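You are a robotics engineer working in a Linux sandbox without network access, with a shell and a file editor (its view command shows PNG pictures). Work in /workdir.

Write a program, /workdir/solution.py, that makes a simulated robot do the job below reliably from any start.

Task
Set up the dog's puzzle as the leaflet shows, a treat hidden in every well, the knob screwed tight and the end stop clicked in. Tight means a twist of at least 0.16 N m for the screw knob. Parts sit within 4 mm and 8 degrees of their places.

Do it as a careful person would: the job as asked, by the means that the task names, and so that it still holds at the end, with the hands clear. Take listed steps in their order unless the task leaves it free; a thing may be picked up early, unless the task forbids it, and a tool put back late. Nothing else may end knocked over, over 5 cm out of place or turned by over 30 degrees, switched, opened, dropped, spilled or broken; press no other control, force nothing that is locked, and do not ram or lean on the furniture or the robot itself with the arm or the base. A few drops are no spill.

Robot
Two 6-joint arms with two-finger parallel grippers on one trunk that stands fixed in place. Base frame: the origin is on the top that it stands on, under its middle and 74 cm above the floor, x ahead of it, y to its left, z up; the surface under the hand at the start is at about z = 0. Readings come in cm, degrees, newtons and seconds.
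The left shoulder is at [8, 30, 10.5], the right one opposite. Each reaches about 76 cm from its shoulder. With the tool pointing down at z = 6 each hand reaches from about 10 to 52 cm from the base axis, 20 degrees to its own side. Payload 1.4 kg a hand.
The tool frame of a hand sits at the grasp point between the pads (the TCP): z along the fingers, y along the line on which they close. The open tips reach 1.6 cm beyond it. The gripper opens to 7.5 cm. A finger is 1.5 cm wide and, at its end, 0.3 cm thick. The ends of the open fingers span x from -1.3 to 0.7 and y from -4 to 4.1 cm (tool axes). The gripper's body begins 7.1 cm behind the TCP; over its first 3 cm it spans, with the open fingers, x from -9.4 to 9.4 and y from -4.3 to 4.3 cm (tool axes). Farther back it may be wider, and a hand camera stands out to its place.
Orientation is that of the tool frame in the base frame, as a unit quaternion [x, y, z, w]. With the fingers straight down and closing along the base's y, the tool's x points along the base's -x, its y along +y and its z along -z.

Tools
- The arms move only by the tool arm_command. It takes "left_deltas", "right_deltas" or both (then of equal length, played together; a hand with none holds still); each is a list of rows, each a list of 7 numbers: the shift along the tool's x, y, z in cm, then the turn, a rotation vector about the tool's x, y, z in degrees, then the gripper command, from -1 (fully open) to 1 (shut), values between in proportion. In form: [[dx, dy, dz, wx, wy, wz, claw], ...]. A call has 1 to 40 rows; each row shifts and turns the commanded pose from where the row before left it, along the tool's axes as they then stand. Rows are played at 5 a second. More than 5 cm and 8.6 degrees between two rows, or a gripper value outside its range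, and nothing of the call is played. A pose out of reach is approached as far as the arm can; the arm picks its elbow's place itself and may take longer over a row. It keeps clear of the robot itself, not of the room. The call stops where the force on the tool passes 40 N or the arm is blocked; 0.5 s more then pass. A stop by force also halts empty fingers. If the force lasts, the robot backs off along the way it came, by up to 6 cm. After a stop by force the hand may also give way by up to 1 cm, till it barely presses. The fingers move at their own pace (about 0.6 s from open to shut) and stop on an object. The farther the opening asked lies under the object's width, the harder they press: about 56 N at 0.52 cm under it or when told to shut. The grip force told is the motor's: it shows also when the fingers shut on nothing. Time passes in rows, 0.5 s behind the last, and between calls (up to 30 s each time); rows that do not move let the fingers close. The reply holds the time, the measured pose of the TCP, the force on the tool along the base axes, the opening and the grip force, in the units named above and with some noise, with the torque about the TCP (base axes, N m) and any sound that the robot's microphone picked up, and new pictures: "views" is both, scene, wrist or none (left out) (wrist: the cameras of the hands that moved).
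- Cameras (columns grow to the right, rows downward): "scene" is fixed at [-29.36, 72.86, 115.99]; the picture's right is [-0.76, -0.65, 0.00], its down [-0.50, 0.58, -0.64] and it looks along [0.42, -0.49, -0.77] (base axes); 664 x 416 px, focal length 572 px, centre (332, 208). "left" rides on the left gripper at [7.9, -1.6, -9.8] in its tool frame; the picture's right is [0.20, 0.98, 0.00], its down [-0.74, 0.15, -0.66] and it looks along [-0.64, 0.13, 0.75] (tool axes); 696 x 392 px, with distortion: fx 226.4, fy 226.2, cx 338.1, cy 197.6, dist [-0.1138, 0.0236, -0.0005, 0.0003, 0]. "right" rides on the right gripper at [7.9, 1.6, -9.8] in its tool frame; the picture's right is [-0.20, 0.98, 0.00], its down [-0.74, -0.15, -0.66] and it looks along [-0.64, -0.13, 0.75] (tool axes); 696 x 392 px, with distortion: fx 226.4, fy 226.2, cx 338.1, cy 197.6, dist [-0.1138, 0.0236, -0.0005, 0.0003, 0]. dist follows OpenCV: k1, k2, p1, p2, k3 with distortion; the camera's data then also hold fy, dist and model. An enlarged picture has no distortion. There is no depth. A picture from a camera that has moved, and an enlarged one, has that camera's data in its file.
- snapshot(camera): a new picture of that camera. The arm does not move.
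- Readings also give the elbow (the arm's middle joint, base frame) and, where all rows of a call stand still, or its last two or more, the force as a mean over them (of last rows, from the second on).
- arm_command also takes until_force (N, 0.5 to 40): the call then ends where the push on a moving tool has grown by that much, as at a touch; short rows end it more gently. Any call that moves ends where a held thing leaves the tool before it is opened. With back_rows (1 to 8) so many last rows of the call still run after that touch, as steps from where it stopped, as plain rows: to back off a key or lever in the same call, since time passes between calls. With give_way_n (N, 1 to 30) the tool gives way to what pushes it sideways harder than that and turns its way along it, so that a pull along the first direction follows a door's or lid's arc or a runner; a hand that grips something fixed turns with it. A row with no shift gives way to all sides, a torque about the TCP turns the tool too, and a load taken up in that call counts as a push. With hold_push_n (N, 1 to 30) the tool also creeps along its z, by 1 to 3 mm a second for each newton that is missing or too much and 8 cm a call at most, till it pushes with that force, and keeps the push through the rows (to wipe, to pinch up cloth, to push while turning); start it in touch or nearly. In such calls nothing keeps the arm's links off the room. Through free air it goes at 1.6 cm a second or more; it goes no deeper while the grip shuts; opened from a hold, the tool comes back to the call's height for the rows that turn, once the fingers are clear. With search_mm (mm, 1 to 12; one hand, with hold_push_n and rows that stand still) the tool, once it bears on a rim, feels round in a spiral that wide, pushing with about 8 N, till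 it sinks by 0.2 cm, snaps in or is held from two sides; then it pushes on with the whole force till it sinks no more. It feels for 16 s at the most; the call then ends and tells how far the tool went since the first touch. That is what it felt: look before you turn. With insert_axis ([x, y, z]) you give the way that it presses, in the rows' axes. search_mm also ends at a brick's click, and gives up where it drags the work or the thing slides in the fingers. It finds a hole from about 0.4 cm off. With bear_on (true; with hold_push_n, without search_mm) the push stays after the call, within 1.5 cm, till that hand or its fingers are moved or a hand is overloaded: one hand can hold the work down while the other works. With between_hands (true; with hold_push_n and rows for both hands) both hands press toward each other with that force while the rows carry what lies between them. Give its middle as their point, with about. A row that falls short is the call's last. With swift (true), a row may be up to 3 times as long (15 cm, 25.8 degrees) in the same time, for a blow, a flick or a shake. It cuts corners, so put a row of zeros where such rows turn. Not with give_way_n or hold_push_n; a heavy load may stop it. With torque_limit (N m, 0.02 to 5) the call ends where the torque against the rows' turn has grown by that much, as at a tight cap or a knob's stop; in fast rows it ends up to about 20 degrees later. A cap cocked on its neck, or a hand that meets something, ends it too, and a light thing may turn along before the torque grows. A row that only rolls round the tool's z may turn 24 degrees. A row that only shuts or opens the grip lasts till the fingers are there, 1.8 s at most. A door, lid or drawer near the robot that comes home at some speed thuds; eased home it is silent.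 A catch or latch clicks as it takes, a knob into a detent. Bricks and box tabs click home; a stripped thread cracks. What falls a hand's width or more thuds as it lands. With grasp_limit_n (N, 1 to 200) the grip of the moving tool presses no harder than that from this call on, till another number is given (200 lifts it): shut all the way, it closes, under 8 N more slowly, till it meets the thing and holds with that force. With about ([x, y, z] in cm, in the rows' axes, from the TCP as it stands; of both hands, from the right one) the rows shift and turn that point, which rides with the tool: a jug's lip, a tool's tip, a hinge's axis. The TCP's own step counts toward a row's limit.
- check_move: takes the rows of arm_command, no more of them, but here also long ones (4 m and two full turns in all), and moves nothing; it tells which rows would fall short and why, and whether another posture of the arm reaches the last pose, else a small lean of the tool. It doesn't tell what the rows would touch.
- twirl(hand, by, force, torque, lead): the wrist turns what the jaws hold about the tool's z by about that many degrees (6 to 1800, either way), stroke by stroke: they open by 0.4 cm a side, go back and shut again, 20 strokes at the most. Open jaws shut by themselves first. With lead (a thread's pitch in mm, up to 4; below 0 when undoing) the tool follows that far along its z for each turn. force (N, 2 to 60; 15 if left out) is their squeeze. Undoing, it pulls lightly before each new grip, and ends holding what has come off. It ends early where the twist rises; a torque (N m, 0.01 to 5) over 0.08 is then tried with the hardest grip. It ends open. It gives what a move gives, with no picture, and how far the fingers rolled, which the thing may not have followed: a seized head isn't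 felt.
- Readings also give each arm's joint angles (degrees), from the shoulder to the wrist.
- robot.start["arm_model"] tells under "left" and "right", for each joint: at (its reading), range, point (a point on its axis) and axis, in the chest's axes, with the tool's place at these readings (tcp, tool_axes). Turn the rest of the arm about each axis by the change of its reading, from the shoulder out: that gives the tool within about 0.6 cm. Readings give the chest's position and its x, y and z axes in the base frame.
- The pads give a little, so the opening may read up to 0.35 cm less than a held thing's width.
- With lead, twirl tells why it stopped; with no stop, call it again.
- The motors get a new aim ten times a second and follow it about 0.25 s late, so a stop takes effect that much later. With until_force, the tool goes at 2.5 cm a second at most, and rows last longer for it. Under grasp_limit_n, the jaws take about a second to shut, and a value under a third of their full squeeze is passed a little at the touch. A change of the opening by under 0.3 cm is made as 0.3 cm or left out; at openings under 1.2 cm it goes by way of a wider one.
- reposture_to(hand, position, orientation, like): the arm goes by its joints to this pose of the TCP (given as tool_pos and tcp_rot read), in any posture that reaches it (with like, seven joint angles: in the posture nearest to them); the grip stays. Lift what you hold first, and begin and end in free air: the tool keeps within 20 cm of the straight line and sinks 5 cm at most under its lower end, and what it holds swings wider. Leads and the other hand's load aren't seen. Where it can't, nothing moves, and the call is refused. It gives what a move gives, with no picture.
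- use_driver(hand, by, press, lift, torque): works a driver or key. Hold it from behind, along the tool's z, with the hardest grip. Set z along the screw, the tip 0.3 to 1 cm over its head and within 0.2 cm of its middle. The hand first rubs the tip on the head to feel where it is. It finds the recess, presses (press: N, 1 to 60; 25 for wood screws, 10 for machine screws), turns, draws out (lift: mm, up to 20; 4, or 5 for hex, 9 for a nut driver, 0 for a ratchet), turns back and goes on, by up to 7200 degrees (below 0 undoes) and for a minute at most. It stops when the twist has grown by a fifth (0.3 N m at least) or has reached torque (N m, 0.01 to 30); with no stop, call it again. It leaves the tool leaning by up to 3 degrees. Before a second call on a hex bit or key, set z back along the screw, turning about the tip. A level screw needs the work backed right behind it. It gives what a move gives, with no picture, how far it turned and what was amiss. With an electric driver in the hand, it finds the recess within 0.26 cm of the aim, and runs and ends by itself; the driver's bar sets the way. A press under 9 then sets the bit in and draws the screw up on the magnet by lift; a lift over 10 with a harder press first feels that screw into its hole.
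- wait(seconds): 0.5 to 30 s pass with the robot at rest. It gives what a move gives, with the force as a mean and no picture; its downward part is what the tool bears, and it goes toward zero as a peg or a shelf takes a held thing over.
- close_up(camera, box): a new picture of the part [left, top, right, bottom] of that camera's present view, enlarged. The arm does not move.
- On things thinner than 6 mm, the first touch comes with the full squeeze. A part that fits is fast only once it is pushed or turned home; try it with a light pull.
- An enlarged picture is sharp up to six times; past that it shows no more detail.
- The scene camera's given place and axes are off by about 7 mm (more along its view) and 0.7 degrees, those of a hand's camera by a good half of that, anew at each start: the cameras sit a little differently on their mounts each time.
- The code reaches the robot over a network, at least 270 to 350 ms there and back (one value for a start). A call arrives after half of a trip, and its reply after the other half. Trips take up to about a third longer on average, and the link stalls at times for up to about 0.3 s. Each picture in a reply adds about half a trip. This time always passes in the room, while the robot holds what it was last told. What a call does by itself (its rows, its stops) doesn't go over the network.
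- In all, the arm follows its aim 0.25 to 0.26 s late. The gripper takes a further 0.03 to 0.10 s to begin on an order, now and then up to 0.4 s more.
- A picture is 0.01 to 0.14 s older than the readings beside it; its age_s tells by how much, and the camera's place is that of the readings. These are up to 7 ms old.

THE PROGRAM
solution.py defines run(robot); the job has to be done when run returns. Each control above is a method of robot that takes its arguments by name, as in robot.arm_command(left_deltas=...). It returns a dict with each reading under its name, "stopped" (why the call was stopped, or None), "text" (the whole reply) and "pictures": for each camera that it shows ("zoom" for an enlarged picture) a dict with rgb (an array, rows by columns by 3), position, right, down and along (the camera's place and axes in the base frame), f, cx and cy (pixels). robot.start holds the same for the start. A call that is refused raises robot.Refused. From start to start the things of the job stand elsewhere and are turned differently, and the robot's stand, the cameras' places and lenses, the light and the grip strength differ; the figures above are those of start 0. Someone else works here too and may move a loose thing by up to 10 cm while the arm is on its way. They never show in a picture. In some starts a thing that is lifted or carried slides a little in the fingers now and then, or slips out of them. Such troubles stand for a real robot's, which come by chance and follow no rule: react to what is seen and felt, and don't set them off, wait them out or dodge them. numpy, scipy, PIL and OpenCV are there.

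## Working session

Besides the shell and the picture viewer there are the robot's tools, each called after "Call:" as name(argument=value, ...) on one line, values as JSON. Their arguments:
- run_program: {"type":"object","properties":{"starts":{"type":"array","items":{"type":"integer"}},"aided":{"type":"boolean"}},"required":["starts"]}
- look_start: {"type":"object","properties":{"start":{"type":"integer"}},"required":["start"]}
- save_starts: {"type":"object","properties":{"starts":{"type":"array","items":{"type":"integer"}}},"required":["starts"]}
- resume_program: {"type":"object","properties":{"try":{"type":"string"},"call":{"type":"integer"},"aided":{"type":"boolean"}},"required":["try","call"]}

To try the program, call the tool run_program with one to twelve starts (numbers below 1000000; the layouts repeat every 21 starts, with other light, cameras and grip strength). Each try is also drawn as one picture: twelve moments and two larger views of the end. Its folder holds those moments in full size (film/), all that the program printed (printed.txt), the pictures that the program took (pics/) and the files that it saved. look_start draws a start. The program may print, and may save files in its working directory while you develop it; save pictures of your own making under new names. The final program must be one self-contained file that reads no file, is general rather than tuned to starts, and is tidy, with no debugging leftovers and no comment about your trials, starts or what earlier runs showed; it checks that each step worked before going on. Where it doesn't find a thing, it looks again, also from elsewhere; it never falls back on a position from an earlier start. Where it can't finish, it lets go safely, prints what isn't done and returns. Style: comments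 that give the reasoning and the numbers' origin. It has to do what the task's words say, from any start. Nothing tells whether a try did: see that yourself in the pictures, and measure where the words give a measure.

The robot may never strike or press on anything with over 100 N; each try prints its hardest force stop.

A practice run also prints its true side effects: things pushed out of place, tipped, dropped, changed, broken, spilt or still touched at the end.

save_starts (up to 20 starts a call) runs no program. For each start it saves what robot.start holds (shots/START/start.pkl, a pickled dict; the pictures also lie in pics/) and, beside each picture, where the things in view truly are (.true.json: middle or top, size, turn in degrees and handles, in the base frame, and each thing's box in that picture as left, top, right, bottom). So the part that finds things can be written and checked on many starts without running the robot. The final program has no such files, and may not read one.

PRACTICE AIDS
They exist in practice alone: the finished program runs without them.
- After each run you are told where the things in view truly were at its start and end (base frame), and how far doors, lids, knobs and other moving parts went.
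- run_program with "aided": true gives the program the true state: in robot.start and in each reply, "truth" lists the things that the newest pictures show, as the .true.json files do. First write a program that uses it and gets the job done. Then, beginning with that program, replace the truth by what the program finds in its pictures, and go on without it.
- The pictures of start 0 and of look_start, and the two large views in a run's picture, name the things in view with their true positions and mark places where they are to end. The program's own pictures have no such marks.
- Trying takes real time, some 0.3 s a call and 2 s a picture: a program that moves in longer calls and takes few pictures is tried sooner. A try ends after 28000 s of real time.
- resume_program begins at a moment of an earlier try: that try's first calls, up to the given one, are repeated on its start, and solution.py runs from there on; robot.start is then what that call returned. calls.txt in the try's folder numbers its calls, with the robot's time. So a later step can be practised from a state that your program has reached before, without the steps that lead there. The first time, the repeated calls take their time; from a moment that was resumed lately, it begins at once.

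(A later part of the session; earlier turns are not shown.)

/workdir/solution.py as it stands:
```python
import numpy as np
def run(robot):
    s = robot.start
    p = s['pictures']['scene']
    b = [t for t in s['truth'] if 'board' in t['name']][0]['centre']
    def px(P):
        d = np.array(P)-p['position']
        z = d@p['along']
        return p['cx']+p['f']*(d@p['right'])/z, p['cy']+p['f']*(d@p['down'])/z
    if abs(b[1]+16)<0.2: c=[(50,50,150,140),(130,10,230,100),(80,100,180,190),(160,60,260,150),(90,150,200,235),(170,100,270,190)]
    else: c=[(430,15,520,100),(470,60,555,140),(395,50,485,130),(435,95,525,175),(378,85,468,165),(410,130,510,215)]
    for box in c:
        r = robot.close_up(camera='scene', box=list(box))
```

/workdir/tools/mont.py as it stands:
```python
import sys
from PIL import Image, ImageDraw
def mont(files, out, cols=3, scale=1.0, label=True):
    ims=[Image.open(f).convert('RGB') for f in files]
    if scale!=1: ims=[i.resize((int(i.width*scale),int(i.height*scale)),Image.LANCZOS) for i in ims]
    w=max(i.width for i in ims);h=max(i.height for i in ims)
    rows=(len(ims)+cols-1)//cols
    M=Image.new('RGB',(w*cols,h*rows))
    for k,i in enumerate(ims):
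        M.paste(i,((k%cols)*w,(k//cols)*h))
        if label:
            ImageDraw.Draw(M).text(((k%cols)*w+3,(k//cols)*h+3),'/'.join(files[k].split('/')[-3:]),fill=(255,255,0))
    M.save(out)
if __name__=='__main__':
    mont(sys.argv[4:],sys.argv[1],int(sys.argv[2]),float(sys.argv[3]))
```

View /workdir/tmp/a.png

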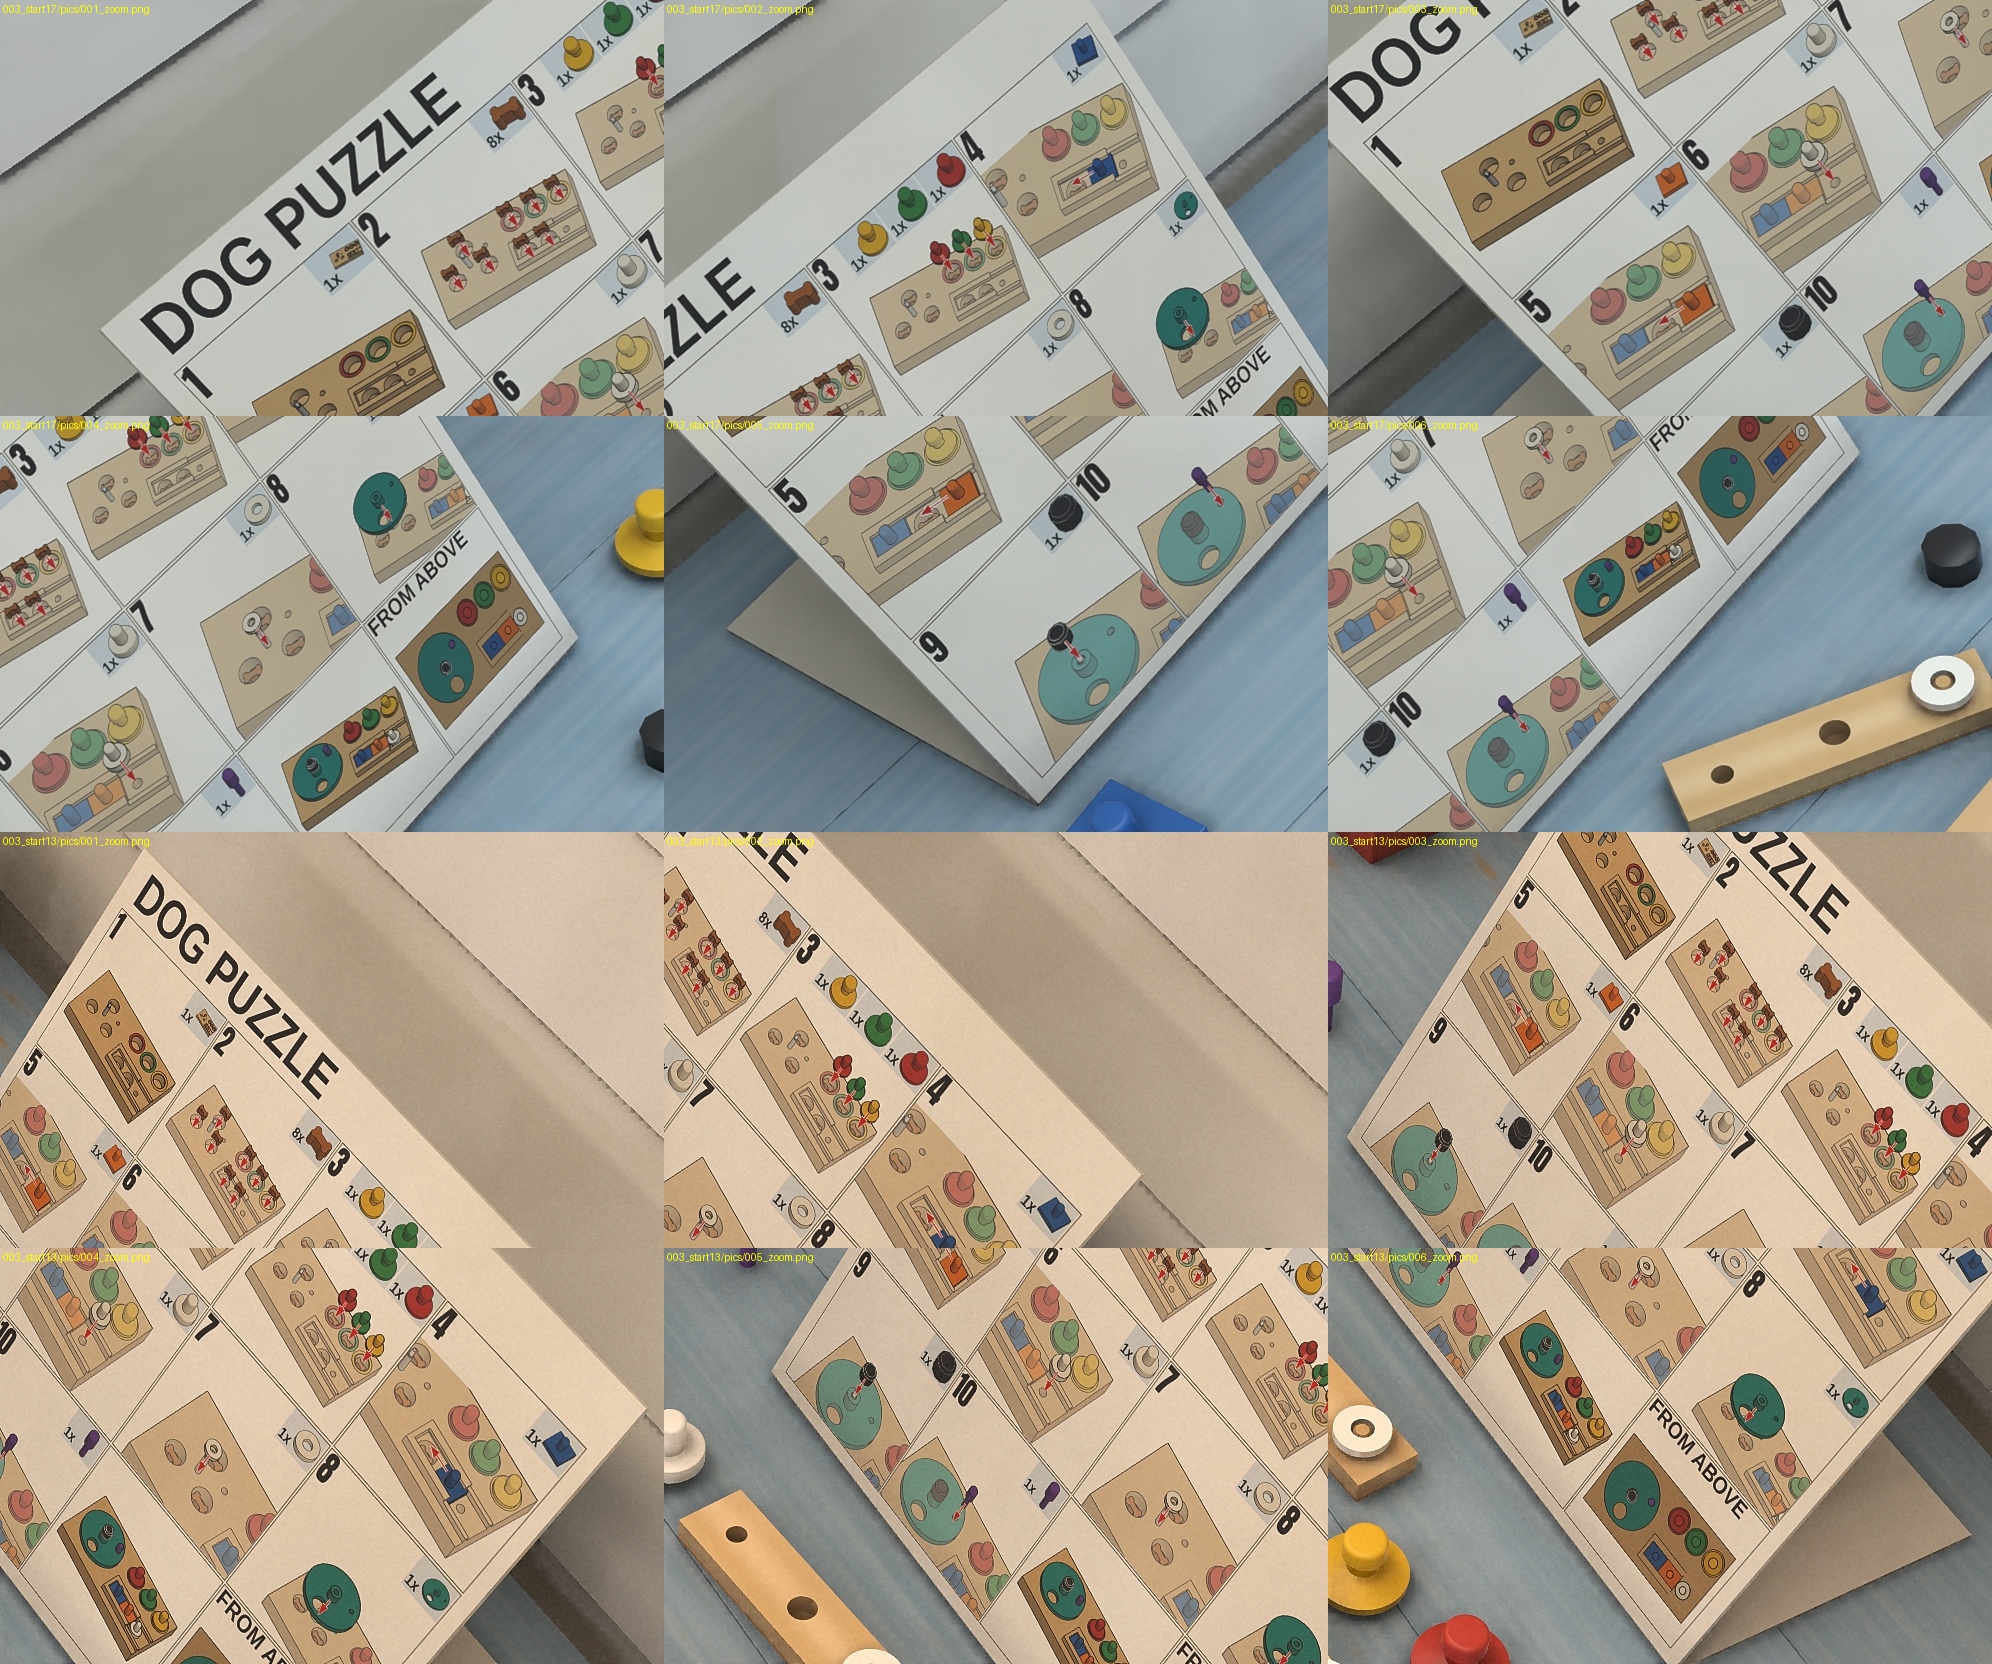

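```bash
cd /workdir; df -h . | tail -1; mkdir -p src exp
cat > exp/rec.py <<'EOF'
import pickle, cv2
class Rec:
    """development only: records every call and reply"""
    def __init__(s, robot):
        s.r = robot; s.start = robot.start; s.Refused = robot.Refused; s.log = [('start', {}, s._pack(robot.start))]
    def _pack(s, r):
        if not isinstance(r, dict): return r
        d = dict(r)
        if d.get('pictures'):
            d['pictures'] = {k: {**{a: b for a, b in p.items() if a != 'rgb'}, 'png': cv2.imencode('.png', p['rgb'])[1].tobytes()} for k, p in d['pictures'].items()}
        return d
    def __getattr__(s, n):
        f = getattr(s.r, n)
        def g(**k):
            r = f(**k); s.log.append((n, k, s._pack(r))); return r
        return g
    def note(s, tag, **k):
        s.log.append(('note', dict(k, tag=tag), None))
    def save(s):
        pickle.dump(s.log, open('log.pkl', 'wb'))
EOF
cat > exp/e1.py <<'EOF'
import numpy as np, time
def run(robot):
    R = Rec(robot)
    def go(row, n=1, tail=0):
        rows=[list(row)+[-1]]*n+[[0]*6+[-1]]*tail
        r = R.arm_command(left_deltas=rows, right_deltas=rows)
        print(row, n, round(r['time'],2), r['left_tool_pos'], r['left_tcp_rot'], r['left_joint angles'], r['left_contact_force'], '|', r['right_tool_pos'], r['stopped'])
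        return r
    t=time.time()
    r=go([0]*6); print(r['text']); print(r.keys())
    for i in range(2): go([0]*6)
    for ax in range(3):
        for sg,n in ((-1,8),(1,12),(-1,4)):
            for i in range(n):
                v=[0]*6; v[ax]=sg*0.1; go(v)
    go([0,0,-3,0,0,0]); go([0]*6,5); go([0,0,3,0,0,0]); go([0]*6,5)
    go([3,0,0,0,0,0],4); go([0]*6,5); go([-3,0,0,0,0,0],4); go([0]*6,5)
    print(R.check_move(left_deltas=[[0,0,-20,0,0,0,-1]])['text'])
    print(R.check_move(left_deltas=[[30,0,0,0,0,0,-1]])['text'])
    print(R.check_move(left_deltas=[[-30,0,0,0,0,0,-1]]))
    print(R.wait(seconds=1)['text'])
    print(time.time()-t)
    R.save()
EOF
cat exp/rec.py exp/e1.py > solution.py
```

```text
/dev/vda        252G  1.5G   80G   2% /
```

Call:
run_program(starts=[0])

```text
start 0: the program ran to its end; ended at 96 s after 87 calls; force stops 0; side effects: none; picture: runs/004_start0/film.png
truly, at the start (base frame, cm): dog puzzle board middle [29.1, 3.5, 3.9], turned -89.0 degrees; bone shaped treat middle [30.9, -21.6, 1.1], turned -15.0 degrees; bone shaped treat middle [29.8, -26.4, 1.1], turned -9.0 degrees; bone shaped treat middle [28.7, -31.1, 1.1], turned -17.0 degrees; bone shaped treat middle [27.6, -35.9, 1.1], turned -21.0 degrees; bone shaped treat middle [36.2, -22.8, 1.1], turned -5.0 degrees; bone shaped treat middle [35.1, -27.6, 1.1], turned -12.0 degrees; bone shaped treat middle [33.9, -32.4, 1.1], turned -11.0 degrees; bone shaped treat middle [32.8, -37.1, 1.1], turned -12.0 degrees; red stopper middle [4.3, -10.3, 2.0], turned 16.0 degrees; green stopper middle [42.9, -47.4, 2.0], turned -100.0 degrees; yellow stopper middle [45.5, -32.0, 2.0], turned -9.0 degrees; blue slide middle [54.2, 30.8, 1.6],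 turned 80.0 degrees; orange slide middle [46.7, 46.1, 1.6], turned 177.0 degrees; spacer ring middle [46.4, -4.9, 2.3], turned -92.0 degrees; puzzle disc middle [22.9, 34.9, 1.4], turned 143.0 degrees
truly, at the end (base frame, cm): dog puzzle board middle [29.1, 3.5, 3.9], turned -89.0 degrees; bone shaped treat middle [30.9, -21.6, 1.1], turned -15.0 degrees; bone shaped treat middle [29.8, -26.4, 1.1], turned -9.0 degrees; bone shaped treat middle [28.7, -31.1, 1.1], turned -17.0 degrees; bone shaped treat middle [27.6, -35.9, 1.1], turned -21.0 degrees; bone shaped treat middle [36.2, -22.8, 1.1], turned -5.0 degrees; bone shaped treat middle [35.1, -27.6, 1.1], turned -12.0 degrees; bone shaped treat middle [33.9, -32.4, 1.1], turned -11.0 degrees; bone shaped treat middle [32.8, -37.1, 1.1], turned -12.0 degrees; red stopper middle [4.3, -10.3, 2.0], turned 16.0 degrees; green stopper middle [42.9, -47.4, 2.0], turned -100.0 degrees; yellow stopper middle [45.5, -32.0, 2.0], turned -9.0 degrees; blue slide middle [54.2, 30.8, 1.6], turned 80.0 degrees; orange slide middle [46.7, 46.1, 1.6], turned 177.0 degrees; spacer ring middle [46.4, -4.9, 2.3], turned -92.0 degrees; puzzle disc middle [22.9, 34.9, 1.4], turned 143.0 degrees
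39.9, -29.52, 14.61] None
[0, 0, 3, 0, 0, 0] 1 84.3 [39.89, 29.49, 11.1] [0.001, 1.0, -0.005, -0.006] [0.5, 25.4, 0.0, 76.7, 78.5, 89.4, 0.5] [1.6, 0.2, 1.5] | [39.75, -29.45, 11.31] None
[0, 0, 0, 0, 0, 0] 5 86.2 [39.86, 29.5, 11.1] [0.001, 1.0, -0.005, -0.006] [0.5, 25.4, 0.0, 76.7, 78.6, 89.4, 0.5] [2.5, 0.6, 1.9] | [39.72, -29.45, 11.3] None
[3, 0, 0, 0, 0, 0] 4 87.8 [28.02, 29.53, 11.1] [0.001, 1.0, -0.005, -0.011] [0.7, -0.4, 0.0, 108.5, 73.2, 89.4, 0.6] [2.4, -0.1, 1.7] | [27.87, -29.64, 11.6] None
[0, 0, 0, 0, 0, 0] 5 89.7 [28.04, 29.54, 11.09] [0.001, 1.0, -0.005, -0.01] [0.7, -0.4, 0.0, 108.5, 73.1, 89.4, 0.6] [2.9, 0.8, 0.8] | [27.83, -29.61, 11.59] None
[-3, 0, 0, 0, 0, 0] 4 91.3 [39.77, 29.55, 11.11] [0.0, 1.0, -0.005, 0.0] [0.4, 24.5, 0.0, 77.9, 77.6, 89.4, 0.5] [-7.3, -0.5, -4.5] | [39.7, -29.56, 11.58] None
[0, 0, 0, 0, 0, 0] 5 93.2 [39.77, 29.57, 11.15] [0.0, 1.0, -0.005, 0.0] [0.4, 24.5, 0.0, 77.8, 77.7, 89.4, 0.4] [-5.1, 0.7, -1.9] | [39.75, -29.56, 11.59] None
left hand would fall short: row 1 (row 1: joint 4 at its end (1 is at the shoulder); short by 16.1 cm and 0.0 degrees; no clear posture reaches the last pose from here)
left hand would fall short: row 1 (row 1: the arm would meet the robot's body; short by 4.5 cm and 0.0 degrees; no clear posture reaches the last pose from here)
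{'stopped': None, 'text': 'left hand would fall short: row 1 (row 1: joint 4 at its end (1 is at the shoulder); short by 24.0 cm and 0.0 degrees; no clear posture reaches the last pose from here)', 'left hand would fall short': 'row 1 (row 1: joint 4 at its end (1 is at the shoulder); short by 24.0 cm and 0.0 degrees; no clear posture reaches the last pose from here)', 'pictures': {}}
time: 96.2
left_tool_pos: [39.79, 29.57, 11.15]
left_tcp_rot: [0.0, 1.0, -0.005, 0.001]
left_contact_force: [-5.0, -0.3, -1.3]
left_mean force: [-5.06, 0.07, -1.84]
left_torque: [-0.03, -0.05, 0.0]
left_finger_gap: 7.51
left_grasp_force: 0.0
left_joint angles: [0.4, 24.5, 0.0, 77.7, 77.7, 89.4, 0.4]
left_elbow: [18.88, 29.9, 34.52]
right_tool_pos: [39.78, -29.55, 11.6]
right_tcp_rot: [0.003, 1.0, 0.003, -0.006]
right_contact_force: [-4.7, -0.1, -0.9]
right_mean force: [-4.8, 0.29, -2.09]
right_torque: [0.0, -0.06, -0.03]
right_finger_gap: 7.51
right_grasp_force: 0.1
right_joint angles: [0.5, 25.3, 0.0, 75.8, 79.7, 89.6, 0.8]
right_elbow: [19.3, -29.88, 34.39]
chest position: [-0.0, 0.01, 10.49]
chest axes: [[1.0, 0.0, 0.0], [0.0, 1.0, 0.0], [0.0, 0.0, 1.0]]
94.71773624420166
```

```bash
cd /workdir; ls runs/004_start0; grep -n "^\[" runs/004_start0/printed.txt | cut -d: -f2- | sed 's/\[0.0, 1.0/[0,1/; s/ None//' | cut -c1-190 | head -84; grep dict_keys runs/004_start0/printed.txt
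```

```text
calls.txt
film
film.png
log.pkl
pics
printed.txt
solution.py
[0, 0, 0, 0, 0, 0] 1 1.0 [39.89, 29.47, 11.16] [0,1, -0.005, -0.005] [0.5, 25.4, 0.0, 76.6, 78.6, 89.4, 0.5] [0.6, 0.3, 0.2] | [39.8, -29.51, 11.94]
[0, 0, 0, 0, 0, 0] 1 2.0 [39.89, 29.47, 11.16] [0,1, -0.005, -0.005] [0.5, 25.4, 0.0, 76.6, 78.6, 89.4, 0.5] [-0.2, -1.2, -0.7] | [39.8, -29.51, 11.94]
[0, 0, 0, 0, 0, 0] 1 3.1 [39.89, 29.47, 11.16] [0,1, -0.005, -0.005] [0.5, 25.4, 0.0, 76.6, 78.6, 89.4, 0.5] [0.9, -0.1, -0.5] | [39.8, -29.51, 11.94]
[-0.1, 0, 0, 0, 0, 0] 1 4.1 [39.88, 29.49, 11.15] [0,1, -0.005, -0.005] [0.5, 25.4, 0.0, 76.6, 78.6, 89.4, 0.5] [-1.3, 0.3, -1.1] | [39.8, -29.54, 11.94]
[-0.1, 0, 0, 0, 0, 0] 1 5.1 [39.93, 29.49, 11.19] [0,1, -0.005, -0.004] [0.5, 25.4, 0.0, 76.5, 78.6, 89.4, 0.5] [-5.6, 0.1, -2.6] | [39.81, -29.57, 11.95]
[-0.1, 0, 0, 0, 0, 0] 1 6.2 [40.11, 29.46, 11.27] [0,1, -0.005, -0.002] [0.5, 25.6, 0.0, 76.0, 78.7, 89.4, 0.6] [-4.8, 1.1, -1.4] | [39.98, -29.51, 12.05]
[-0.1, 0, 0, 0, 0, 0] 1 7.3 [40.25, 29.48, 11.24] [0,1, -0.005, -0.002] [0.5, 25.9, 0.0, 75.5, 78.7, 89.4, 0.5] [-5.0, 0.4, -2.5] | [40.14, -29.53, 12.05]
[-0.1, 0, 0, 0, 0, 0] 1 8.4 [40.34, 29.45, 11.25] [0,1, -0.005, -0.001] [0.6, 26.1, 0.0, 75.3, 78.8, 89.4, 0.6] [-6.2, 0.1, -2.7] | [40.2, -29.48, 11.97]
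[-0.1, 0, 0, 0, 0, 0] 1 9.4 [40.45, 29.49, 11.28] [0,1, -0.005, -0.001] [0.5, 26.3, 0.0, 74.9, 78.9, 89.4, 0.5] [-5.3, -0.6, -1.8] | [40.28, -29.51, 11.99]
[-0.1, 0, 0, 0, 0, 0] 1 10.5 [40.46, 29.49, 11.28] [0,1, -0.005, -0.001] [0.5, 26.3, 0.0, 74.9, 78.9, 89.4, 0.5] [-4.6, 0.1, -2.4] | [40.36, -29.56, 12.02]
[-0.1, 0, 0, 0, 0, 0] 1 11.5 [40.58, 29.54, 11.26] [-0.001, 1.0, -0.005, -0.001] [0.4, 26.6, 0.0, 74.5, 79.0, 89.4, 0.5] [-8.8, -0.1, -4.2] | [40.52, -29.49, 12.03]
[0.1, 0, 0, 0, 0, 0] 1 12.6 [40.59, 29.5, 11.27] [-0.001, 1.0, -0.005, -0.001] [0.5, 26.6, 0.0, 74.5, 79.0, 89.4, 0.5] [-5.4, -0.9, -2.1] | [40.54, -29.52, 12.04]
[0.1, 0, 0, 0, 0, 0] 1 13.6 [40.61, 29.47, 11.32] [0,1, -0.005, 0.0] [0.5, 26.6, 0.0, 74.4, 79.0, 89.4, 0.5] [-0.4, 0.2, -0.1] | [40.55, -29.48, 12.03]
[0.1, 0, 0, 0, 0, 0] 1 14.7 [40.61, 29.46, 11.32] [0,1, -0.005, 0.0] [0.5, 26.6, 0.0, 74.4, 79.0, 89.4, 0.5] [1.8, -1.1, 1.5] | [40.51, -29.5, 12.0]
[0.1, 0, 0, 0, 0, 0] 1 15.7 [40.6, 29.46, 11.32] [0,1, -0.005, 0.0] [0.5, 26.6, 0.0, 74.4, 79.0, 89.4, 0.5] [2.0, -0.8, 2.3] | [40.32, -29.52, 11.85]
[0.1, 0, 0, 0, 0, 0] 1 16.8 [40.29, 29.46, 11.02] [0,1, -0.005, -0.007] [0.5, 26.6, 0.0, 75.2, 79.0, 89.4, 0.5] [3.0, 0.0, 1.8] | [40.32, -29.52, 11.85]
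[0.1, 0, 0, 0, 0, 0] 1 17.9 [40.17, 29.49, 10.93] [0,1, -0.005, -0.01] [0.5, 26.6, 0.0, 75.5, 79.0, 89.4, 0.5] [4.7, -0.5, 1.5] | [40.27, -29.42, 11.82]
[0.1, 0, 0, 0, 0, 0] 1 19.0 [40.1, 29.47, 10.87] [0,1, -0.005, -0.011] [0.5, 26.6, 0.0, 75.7, 79.0, 89.4, 0.5] [4.7, 0.0, 1.7] | [40.01, -29.53, 11.6]
[0.1, 0, 0, 0, 0, 0] 1 20.1 [40.0, 29.48, 10.85] [0,1, -0.005, -0.012] [0.5, 26.4, 0.0, 75.9, 79.0, 89.4, 0.5] [5.2, -0.5, 1.2] | [39.9, -29.5, 11.59]
[0.1, 0, 0, 0, 0, 0] 1 21.2 [39.86, 29.55, 10.87] [-0.001, 1.0, -0.005, -0.012] [0.4, 26.1, 0.0, 76.3, 79.0, 89.4, 0.5] [7.9, -0.3, 2.2] | [39.75, -29.53, 11.61]
[0.1, 0, 0, 0, 0, 0] 1 22.2 [39.7, 29.5, 10.84] [0,1, -0.005, -0.013] [0.5, 25.8, 0.0, 76.8, 78.8, 89.4, 0.5] [5.2, 0.1, 1.5] | [39.74, -29.54, 11.7]
[0.1, 0, 0, 0, 0, 0] 1 23.3 [39.63, 29.47, 10.85] [0,1, -0.005, -0.013] [0.6, 25.7, 0.0, 77.1, 78.8, 89.4, 0.6] [6.3, 0.6, 2.0] | [39.63, -29.51, 11.72]
[0.1, 0, 0, 0, 0, 0] 1 24.4 [39.47, 29.52, 10.83] [-0.001, 1.0, -0.005, -0.013] [0.5, 25.3, 0.0, 77.7, 78.6, 89.4, 0.5] [6.7, 0.5, 1.5] | [39.39, -29.54, 11.62]
[-0.1, 0, 0, 0, 0, 0] 1 25.5 [39.43, 29.51, 10.82] [0,1, -0.005, -0.014] [0.5, 25.3, 0.0, 77.7, 78.6, 89.4, 0.6] [0.0, 0.1, -1.3] | [39.35, -29.6, 11.6]
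[-0.1, 0, 0, 0, 0, 0] 1 26.6 [39.43, 29.52, 10.82] [-0.001, 1.0, -0.005, -0.014] [0.5, 25.3, 0.0, 77.7, 78.6, 89.4, 0.5] [1.0, 0.9, -1.1] | [39.35, -29.55, 11.6]
[-0.1, 0, 0, 0, 0, 0] 1 27.6 [39.45, 29.52, 10.81] [-0.001, 1.0, -0.005, -0.014] [0.5, 25.3, 0.0, 77.7, 78.6, 89.4, 0.5] [-1.7, -0.5, -0.4] | [39.48, -29.54, 11.72]
[-0.1, 0, 0, 0, 0, 0] 1 28.7 [39.62, 29.48, 11.0] [0,1, -0.005, -0.01] [0.6, 25.3, 0.0, 77.2, 78.6, 89.4, 0.6] [2.0, -0.7, -0.1] | [39.55, -29.58, 11.79]
[0, -0.1, 0, 0, 0, 0] 1 29.8 [39.65, 29.45, 10.98] [0,1, -0.005, -0.009] [0.6, 25.3, 0.0, 77.2, 78.6, 89.4, 0.6] [-2.2, 0.3, -0.8] | [39.56, -29.55, 11.8]
[0, -0.1, 0, 0, 0, 0] 1 30.8 [39.64, 29.4, 11.02] [0.001, 1.0, -0.005, -0.01] [0.7, 25.3, 0.0, 77.2, 78.6, 89.4, 0.6] [-2.8, 0.6, -1.5] | [39.58, -29.59, 11.79]
[0, -0.1, 0, 0, 0, 0] 1 31.9 [39.75, 29.34, 11.06] [0.001, 1.0, -0.005, -0.007] [0.8, 25.3, 0.0, 77.0, 78.5, 89.4, 0.7] [3.5, 1.4, 0.9] | [39.59, -29.63, 11.8]
[0, -0.1, 0, 0, 0, 0] 1 33.0 [39.74, 29.27, 11.06] [0.001, 1.0, -0.005, -0.008] [0.9, 25.3, 0.0, 77.0, 78.6, 89.4, 0.8] [-3.7, 0.7, -1.9] | [39.6, -29.77, 11.83]
[0, -0.1, 0, 0, 0, 0] 1 34.1 [39.75, 29.15, 11.08] [0.001, 1.0, -0.005, -0.008] [1.0, 25.3, 0.0, 76.9, 78.6, 89.4, 1.0] [-3.5, 0.5, -1.8] | [39.59, -29.77, 11.82]
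[0, -0.1, 0, 0, 0, 0] 1 35.1 [39.74, 29.07, 11.06] [0.001, 1.0, -0.005, -0.007] [1.1, 25.3, 0.0, 76.9, 78.6, 89.4, 1.1] [-3.4, 1.0, -1.3] | [39.59, -29.95, 11.81]
[0, -0.1, 0, 0, 0, 0] 1 36.2 [39.74, 28.92, 11.07] [0.001, 1.0, -0.005, -0.007] [1.4, 25.3, 0.0, 76.9, 78.6, 89.4, 1.3] [-2.2, 0.5, -0.7] | [39.61, -29.99, 11.82]
[0, -0.1, 0, 0, 0, 0] 1 37.3 [39.74, 28.8, 11.07] [0.001, 1.0, -0.005, -0.007] [1.5, 25.3, 0.0, 76.9, 78.6, 89.4, 1.5] [-3.0, 0.2, -1.1] | [39.57, -30.17, 11.82]
[0, 0.1, 0, 0, 0, 0] 1 38.3 [39.74, 28.82, 11.07] [0.001, 1.0, -0.005, -0.007] [1.5, 25.3, 0.0, 76.9, 78.6, 89.4, 1.4] [-3.4, 0.6, -1.7] | [39.59, -30.13, 11.83]
[0, 0.1, 0, 0, 0, 0] 1 39.4 [39.75, 28.93, 11.09] [-0.001, 1.0, -0.005, -0.007] [1.3, 25.3, 0.0, 76.9, 78.6, 89.4, 1.4] [-2.4, 0.8, -1.1] | [39.58, -30.12, 11.83]
[0, 0.1, 0, 0, 0, 0] 1 40.5 [39.75, 28.89, 11.09] [0,1, -0.005, -0.007] [1.4, 25.3, 0.0, 76.9, 78.6, 89.4, 1.4] [-2.0, 0.1, -1.6] | [39.59, -30.04, 11.82]
[0, 0.1, 0, 0, 0, 0] 1 41.6 [39.77, 28.96, 11.1] [-0.001, 1.0, -0.005, -0.007] [1.3, 25.3, 0.0, 76.9, 78.6, 89.4, 1.4] [-1.0, 0.8, -0.9] | [39.62, -29.98, 11.85]
[0, 0.1, 0, 0, 0, 0] 1 42.7 [39.78, 29.04, 11.11] [-0.001, 1.0, -0.005, -0.007] [1.2, 25.3, 0.0, 76.8, 78.6, 89.4, 1.3] [-2.1, -0.5, -0.9] | [39.62, -29.95, 11.85]
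[0, 0.1, 0, 0, 0, 0] 1 43.7 [39.74, 29.15, 11.12] [-0.002, 1.0, -0.005, -0.007] [1.0, 25.3, 0.0, 76.8, 78.6, 89.4, 1.2] [-1.1, 0.8, -3.9] | [39.61, -29.93, 11.85]
[0, 0.1, 0, 0, 0, 0] 1 44.8 [39.76, 29.28, 11.11] [-0.002, 1.0, -0.005, -0.007] [0.8, 25.3, 0.0, 76.8, 78.6, 89.4, 1.0] [-2.5, 0.0, -1.6] | [39.61, -29.87, 11.84]
[0, 0.1, 0, 0, 0, 0] 1 46.0 [39.8, 29.31, 11.09] [-0.002, 1.0, -0.005, -0.006] [0.7, 25.3, 0.0, 76.8, 78.5, 89.4, 0.9] [-1.1, 0.2, -0.5] | [39.62, -29.76, 11.83]
[0, 0.1, 0, 0, 0, 0] 1 47.1 [39.82, 29.43, 11.11] [-0.002, 1.0, -0.005, -0.006] [0.6, 25.3, 0.0, 76.8, 78.6, 89.4, 0.8] [0.3, -0.6, 0.5] | [39.62, -29.65, 11.84]
[0, 0.1, 0, 0, 0, 0] 1 48.1 [39.81, 29.54, 11.11] [-0.002, 1.0, -0.005, -0.006] [0.4, 25.3, 0.0, 76.8, 78.6, 89.4, 0.6] [-1.7, -1.1, -0.4] | [39.64, -29.46, 11.87]
[0, 0.1, 0, 0, 0, 0] 1 49.2 [39.8, 29.66, 11.12] [-0.002, 1.0, -0.005, -0.006] [0.2, 25.3, 0.0, 76.8, 78.6, 89.4, 0.4] [0.1, -0.7, -0.7] | [39.64, -29.43, 11.88]
[0, 0.1, 0, 0, 0, 0] 1 50.3 [39.8, 29.71, 11.12] [-0.002, 1.0, -0.005, -0.006] [0.2, 25.3, 0.0, 76.8, 78.6, 89.4, 0.4] [0.1, -0.4, -0.4] | [39.64, -29.32, 11.88]
[0, -0.1, 0, 0, 0, 0] 1 51.3 [39.82, 29.68, 11.11] [-0.002, 1.0, -0.005, -0.006] [0.2, 25.3, 0.0, 76.8, 78.5, 89.4, 0.4] [-0.5, 0.0, -0.4] | [39.66, -29.33, 11.88]
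[0, -0.1, 0, 0, 0, 0] 1 52.4 [39.81, 29.68, 11.11] [-0.002, 1.0, -0.005, -0.006] [0.2, 25.3, 0.0, 76.8, 78.6, 89.4, 0.4] [-0.8, -0.2, 1.0] | [39.66, -29.35, 11.88]
[0, -0.1, 0, 0, 0, 0] 1 53.5 [39.79, 29.59, 11.1] [-0.001, 1.0, -0.005, -0.006] [0.3, 25.3, 0.0, 76.8, 78.6, 89.4, 0.4] [-1.1, -0.4, -0.1] | [39.64, -29.52, 11.88]
[0, -0.1, 0, 0, 0, 0] 1 54.5 [39.82, 29.53, 11.12] [0,1, -0.005, -0.006] [0.5, 25.3, 0.0, 76.8, 78.5, 89.4, 0.4] [1.8, 1.7, 0.4] | [39.66, -29.49, 11.88]
[0, 0, -0.1, 0, 0, 0] 1 55.6 [39.79, 29.53, 11.12] [0,1, -0.005, -0.006] [0.5, 25.3, 0.0, 76.8, 78.6, 89.4, 0.4] [-2.1, 0.4, -1.3] | [39.63, -29.52, 11.9]
[0, 0, -0.1, 0, 0, 0] 1 56.6 [39.79, 29.52, 11.13] [0,1, -0.005, -0.007] [0.5, 25.3, 0.0, 76.8, 78.6, 89.4, 0.4] [-2.5, -0.4, -2.1] | [39.81, -29.47, 12.08]
[0, 0, -0.1, 0, 0, 0] 1 57.7 [39.78, 29.54, 11.18] [0,1, -0.005, -0.007] [0.5, 25.3, 0.0, 76.6, 78.8, 89.4, 0.4] [-2.4, 0.3, -1.6] | [39.74, -29.47, 12.13]
[0, 0, -0.1, 0, 0, 0] 1 58.8 [39.85, 29.54, 11.41] [0,1, -0.005, -0.005] [0.4, 25.3, 0.0, 76.1, 79.1, 89.4, 0.4] [-5.7, 1.1, -2.8] | [39.77, -29.47, 12.21]
[0, 0, -0.1, 0, 0, 0] 1 59.9 [39.86, 29.54, 11.47] [0,1, -0.005, -0.004] [0.4, 25.3, 0.0, 76.0, 79.2, 89.4, 0.4] [-1.3, -0.1, -1.9] | [39.78, -29.51, 12.3]
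[0, 0, -0.1, 0, 0, 0] 1 60.9 [39.83, 29.56, 11.62] [0,1, -0.005, -0.005] [0.4, 25.3, 0.0, 75.7, 79.6, 89.4, 0.4] [-3.5, -0.1, -1.7] | [39.74, -29.49, 12.42]
[0, 0, -0.1, 0, 0, 0] 1 62.0 [39.82, 29.53, 11.67] [0,1, -0.005, -0.005] [0.5, 25.3, 0.0, 75.6, 79.7, 89.4, 0.4] [-2.7, -0.1, -1.4] | [39.77, -29.51, 12.56]
[0, 0, -0.1, 0, 0, 0] 1 63.0 [39.83, 29.52, 11.81] [0,1, -0.005, -0.005] [0.5, 25.3, 0.0, 75.2, 80.1, 89.4, 0.5] [-2.7, 0.4, -2.7] | [39.83, -29.48, 12.71]
[0, 0, 0.1, 0, 0, 0] 1 64.1 [39.83, 29.52, 11.82] [0,1, -0.005, -0.005] [0.5, 25.3, 0.0, 75.2, 80.1, 89.4, 0.5] [-3.7, 0.9, -1.7] | [39.84, -29.44, 12.71]
[0, 0, 0.1, 0, 0, 0] 1 65.2 [39.9, 29.6, 11.8] [-0.001, 1.0, -0.005, -0.004] [0.4, 25.3, 0.0, 75.2, 79.9, 89.4, 0.4] [0.3, 0.5, 0.9] | [39.88, -29.45, 12.71]
[0, 0, 0.1, 0, 0, 0] 1 66.2 [39.91, 29.5, 11.79] [0.001, 1.0, -0.005, -0.003] [0.5, 25.3, 0.0, 75.2, 79.9, 89.4, 0.5] [-0.8, 0.5, 0.9] | [39.88, -29.45, 12.7]
[0, 0, 0.1, 0, 0, 0] 1 67.3 [39.93, 29.53, 11.81] [0,1, -0.005, -0.003] [0.5, 25.3, 0.0, 75.2, 79.8, 89.4, 0.5] [2.0, 0.2, 1.1] | [39.87, -29.49, 12.69]
[0, 0, 0.1, 0, 0, 0] 1 68.3 [39.91, 29.56, 11.71] [0,1, -0.005, -0.003] [0.4, 25.3, 0.0, 75.4, 79.7, 89.4, 0.4] [2.0, 0.1, 1.3] | [39.84, -29.5, 12.58]
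[0, 0, 0.1, 0, 0, 0] 1 69.4 [39.84, 29.55, 11.55] [0,1, -0.005, -0.005] [0.5, 25.3, 0.0, 75.8, 79.4, 89.4, 0.4] [2.0, 0.8, 2.2] | [39.74, -29.51, 12.34]
[0, 0, 0.1, 0, 0, 0] 1 70.5 [39.8, 29.57, 11.39] [0,1, -0.005, -0.006] [0.4, 25.3, 0.0, 76.1, 79.2, 89.4, 0.4] [2.5, 0.1, 1.5] | [39.69, -29.5, 12.14]
[0, 0, 0.1, 0, 0, 0] 1 71.5 [39.8, 29.57, 11.39] [0,1, -0.005, -0.006] [0.4, 25.3, 0.0, 76.1, 79.2, 89.4, 0.4] [2.4, 0.5, 1.6] | [39.65, -29.45, 12.05]
[0, 0, 0.1, 0, 0, 0] 1 72.5 [39.89, 29.56, 11.3] [0,1, -0.005, -0.004] [0.4, 25.3, 0.0, 76.3, 78.9, 89.4, 0.4] [1.2, -0.6, 1.7] | [39.74, -29.49, 12.06]
[0, 0, 0.1, 0, 0, 0] 1 73.6 [39.9, 29.57, 11.26] [0,1, -0.005, -0.004] [0.4, 25.3, 0.0, 76.4, 78.8, 89.4, 0.4] [1.2, 0.2, 1.5] | [39.7, -29.47, 11.85]
[0, 0, 0.1, 0, 0, 0] 1 74.7 [39.85, 29.53, 11.14] [0,1, -0.005, -0.005] [0.4, 25.3, 0.0, 76.7, 78.5, 89.4, 0.4] [3.2, 0.9, 1.6] | [39.71, -29.46, 11.83]
[0, 0, 0.1, 0, 0, 0] 1 75.7 [39.89, 29.57, 11.03] [0,1, -0.005, -0.005] [0.4, 25.3, 0.0, 76.9, 78.3, 89.4, 0.4] [1.4, -0.2, 1.4] | [39.82, -29.46, 11.82]
[0, 0, -0.1, 0, 0, 0] 1 76.8 [39.88, 29.57, 11.03] [0,1, -0.005, -0.005] [0.4, 25.3, 0.0, 76.9, 78.3, 89.4, 0.4] [1.5, 0.7, 0.8] | [39.8, -29.49, 11.83]
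[0, 0, -0.1, 0, 0, 0] 1 77.9 [39.85, 29.55, 11.03] [0,1, -0.005, -0.006] [0.4, 25.4, 0.0, 76.9, 78.4, 89.4, 0.4] [-0.4, -0.7, 0.8] | [39.79, -29.51, 11.82]
[0, 0, -0.1, 0, 0, 0] 1 79.0 [39.84, 29.53, 11.04] [0,1, -0.005, -0.006] [0.5, 25.3, 0.0, 76.9, 78.4, 89.4, 0.5] [-1.6, 0.2, 0.3] | [39.78, -29.49, 11.83]
[0, 0, -0.1, 0, 0, 0] 1 80.0 [39.81, 29.55, 11.06] [0,1, -0.005, -0.007] [0.4, 25.4, 0.0, 76.9, 78.5, 89.4, 0.4] [-4.4, -0.8, -1.8] | [39.77, -29.5, 11.84]
[0, 0, -3, 0, 0, 0] 1 81.1 [39.76, 29.51, 14.22] [0,1, -0.005, -0.001] [0.5, 25.4, 0.0, 69.6, 85.1, 89.4, 0.5] [-9.0, 0.9, -3.4] | [39.88, -29.57, 14.63]
[0, 0, 0, 0, 0, 0] 5 83.0 [39.76, 29.54, 14.24] [0,1, -0.005, -0.001] [0.5, 25.3, 0.0, 69.6, 85.2, 89.4, 0.5] [-5.6, 0.8, -3.4] | [39.9, -29.52, 14.61]
[0, 0, 3, 0, 0, 0] 1 84.3 [39.89, 29.49, 11.1] [0.001, 1.0, -0.005, -0.006] [0.5, 25.4, 0.0, 76.7, 78.5, 89.4, 0.5] [1.6, 0.2, 1.5] | [39.75, -29.45, 11.31]
[0, 0, 0, 0, 0, 0] 5 86.2 [39.86, 29.5, 11.1] [0.001, 1.0, -0.005, -0.006] [0.5, 25.4, 0.0, 76.7, 78.6, 89.4, 0.5] [2.5, 0.6, 1.9] | [39.72, -29.45, 11.3]
[3, 0, 0, 0, 0, 0] 4 87.8 [28.02, 29.53, 11.1] [0.001, 1.0, -0.005, -0.011] [0.7, -0.4, 0.0, 108.5, 73.2, 89.4, 0.6] [2.4, -0.1, 1.7] | [27.87, -29.64, 11.6]
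[0, 0, 0, 0, 0, 0] 5 89.7 [28.04, 29.54, 11.09] [0.001, 1.0, -0.005, -0.01] [0.7, -0.4, 0.0, 108.5, 73.1, 89.4, 0.6] [2.9, 0.8, 0.8] | [27.83, -29.61, 11.59]
[-3, 0, 0, 0, 0, 0] 4 91.3 [39.77, 29.55, 11.11] [0,1, -0.005, 0.0] [0.4, 24.5, 0.0, 77.9, 77.6, 89.4, 0.5] [-7.3, -0.5, -4.5] | [39.7, -29.56, 11.58]
[0, 0, 0, 0, 0, 0] 5 93.2 [39.77, 29.57, 11.15] [0,1, -0.005, 0.0] [0.4, 24.5, 0.0, 77.8, 77.7, 89.4, 0.4] [-5.1, 0.7, -1.9] | [39.75, -29.56, 11.59]
dict_keys(['stopped', 'text', 'time', 'left_tool_pos', 'left_tcp_rot', 'left_contact_force', 'left_mean force', 'left_torque', 'left_finger_gap', 'left_grasp_force', 'left_joint angles', 'left_elbow', 'right_tool_pos', 'right_tcp_rot', 'right_contact_force', 'right_mean force', 'right_torque', 'right_finger_gap', 'right_grasp_force', 'right_joint angles', 'right_elbow', "left joints allow a turn about the tool's z of", "right joints allow a turn about the tool's z of", 'chest position', 'chest axes', 'pictures'])
```

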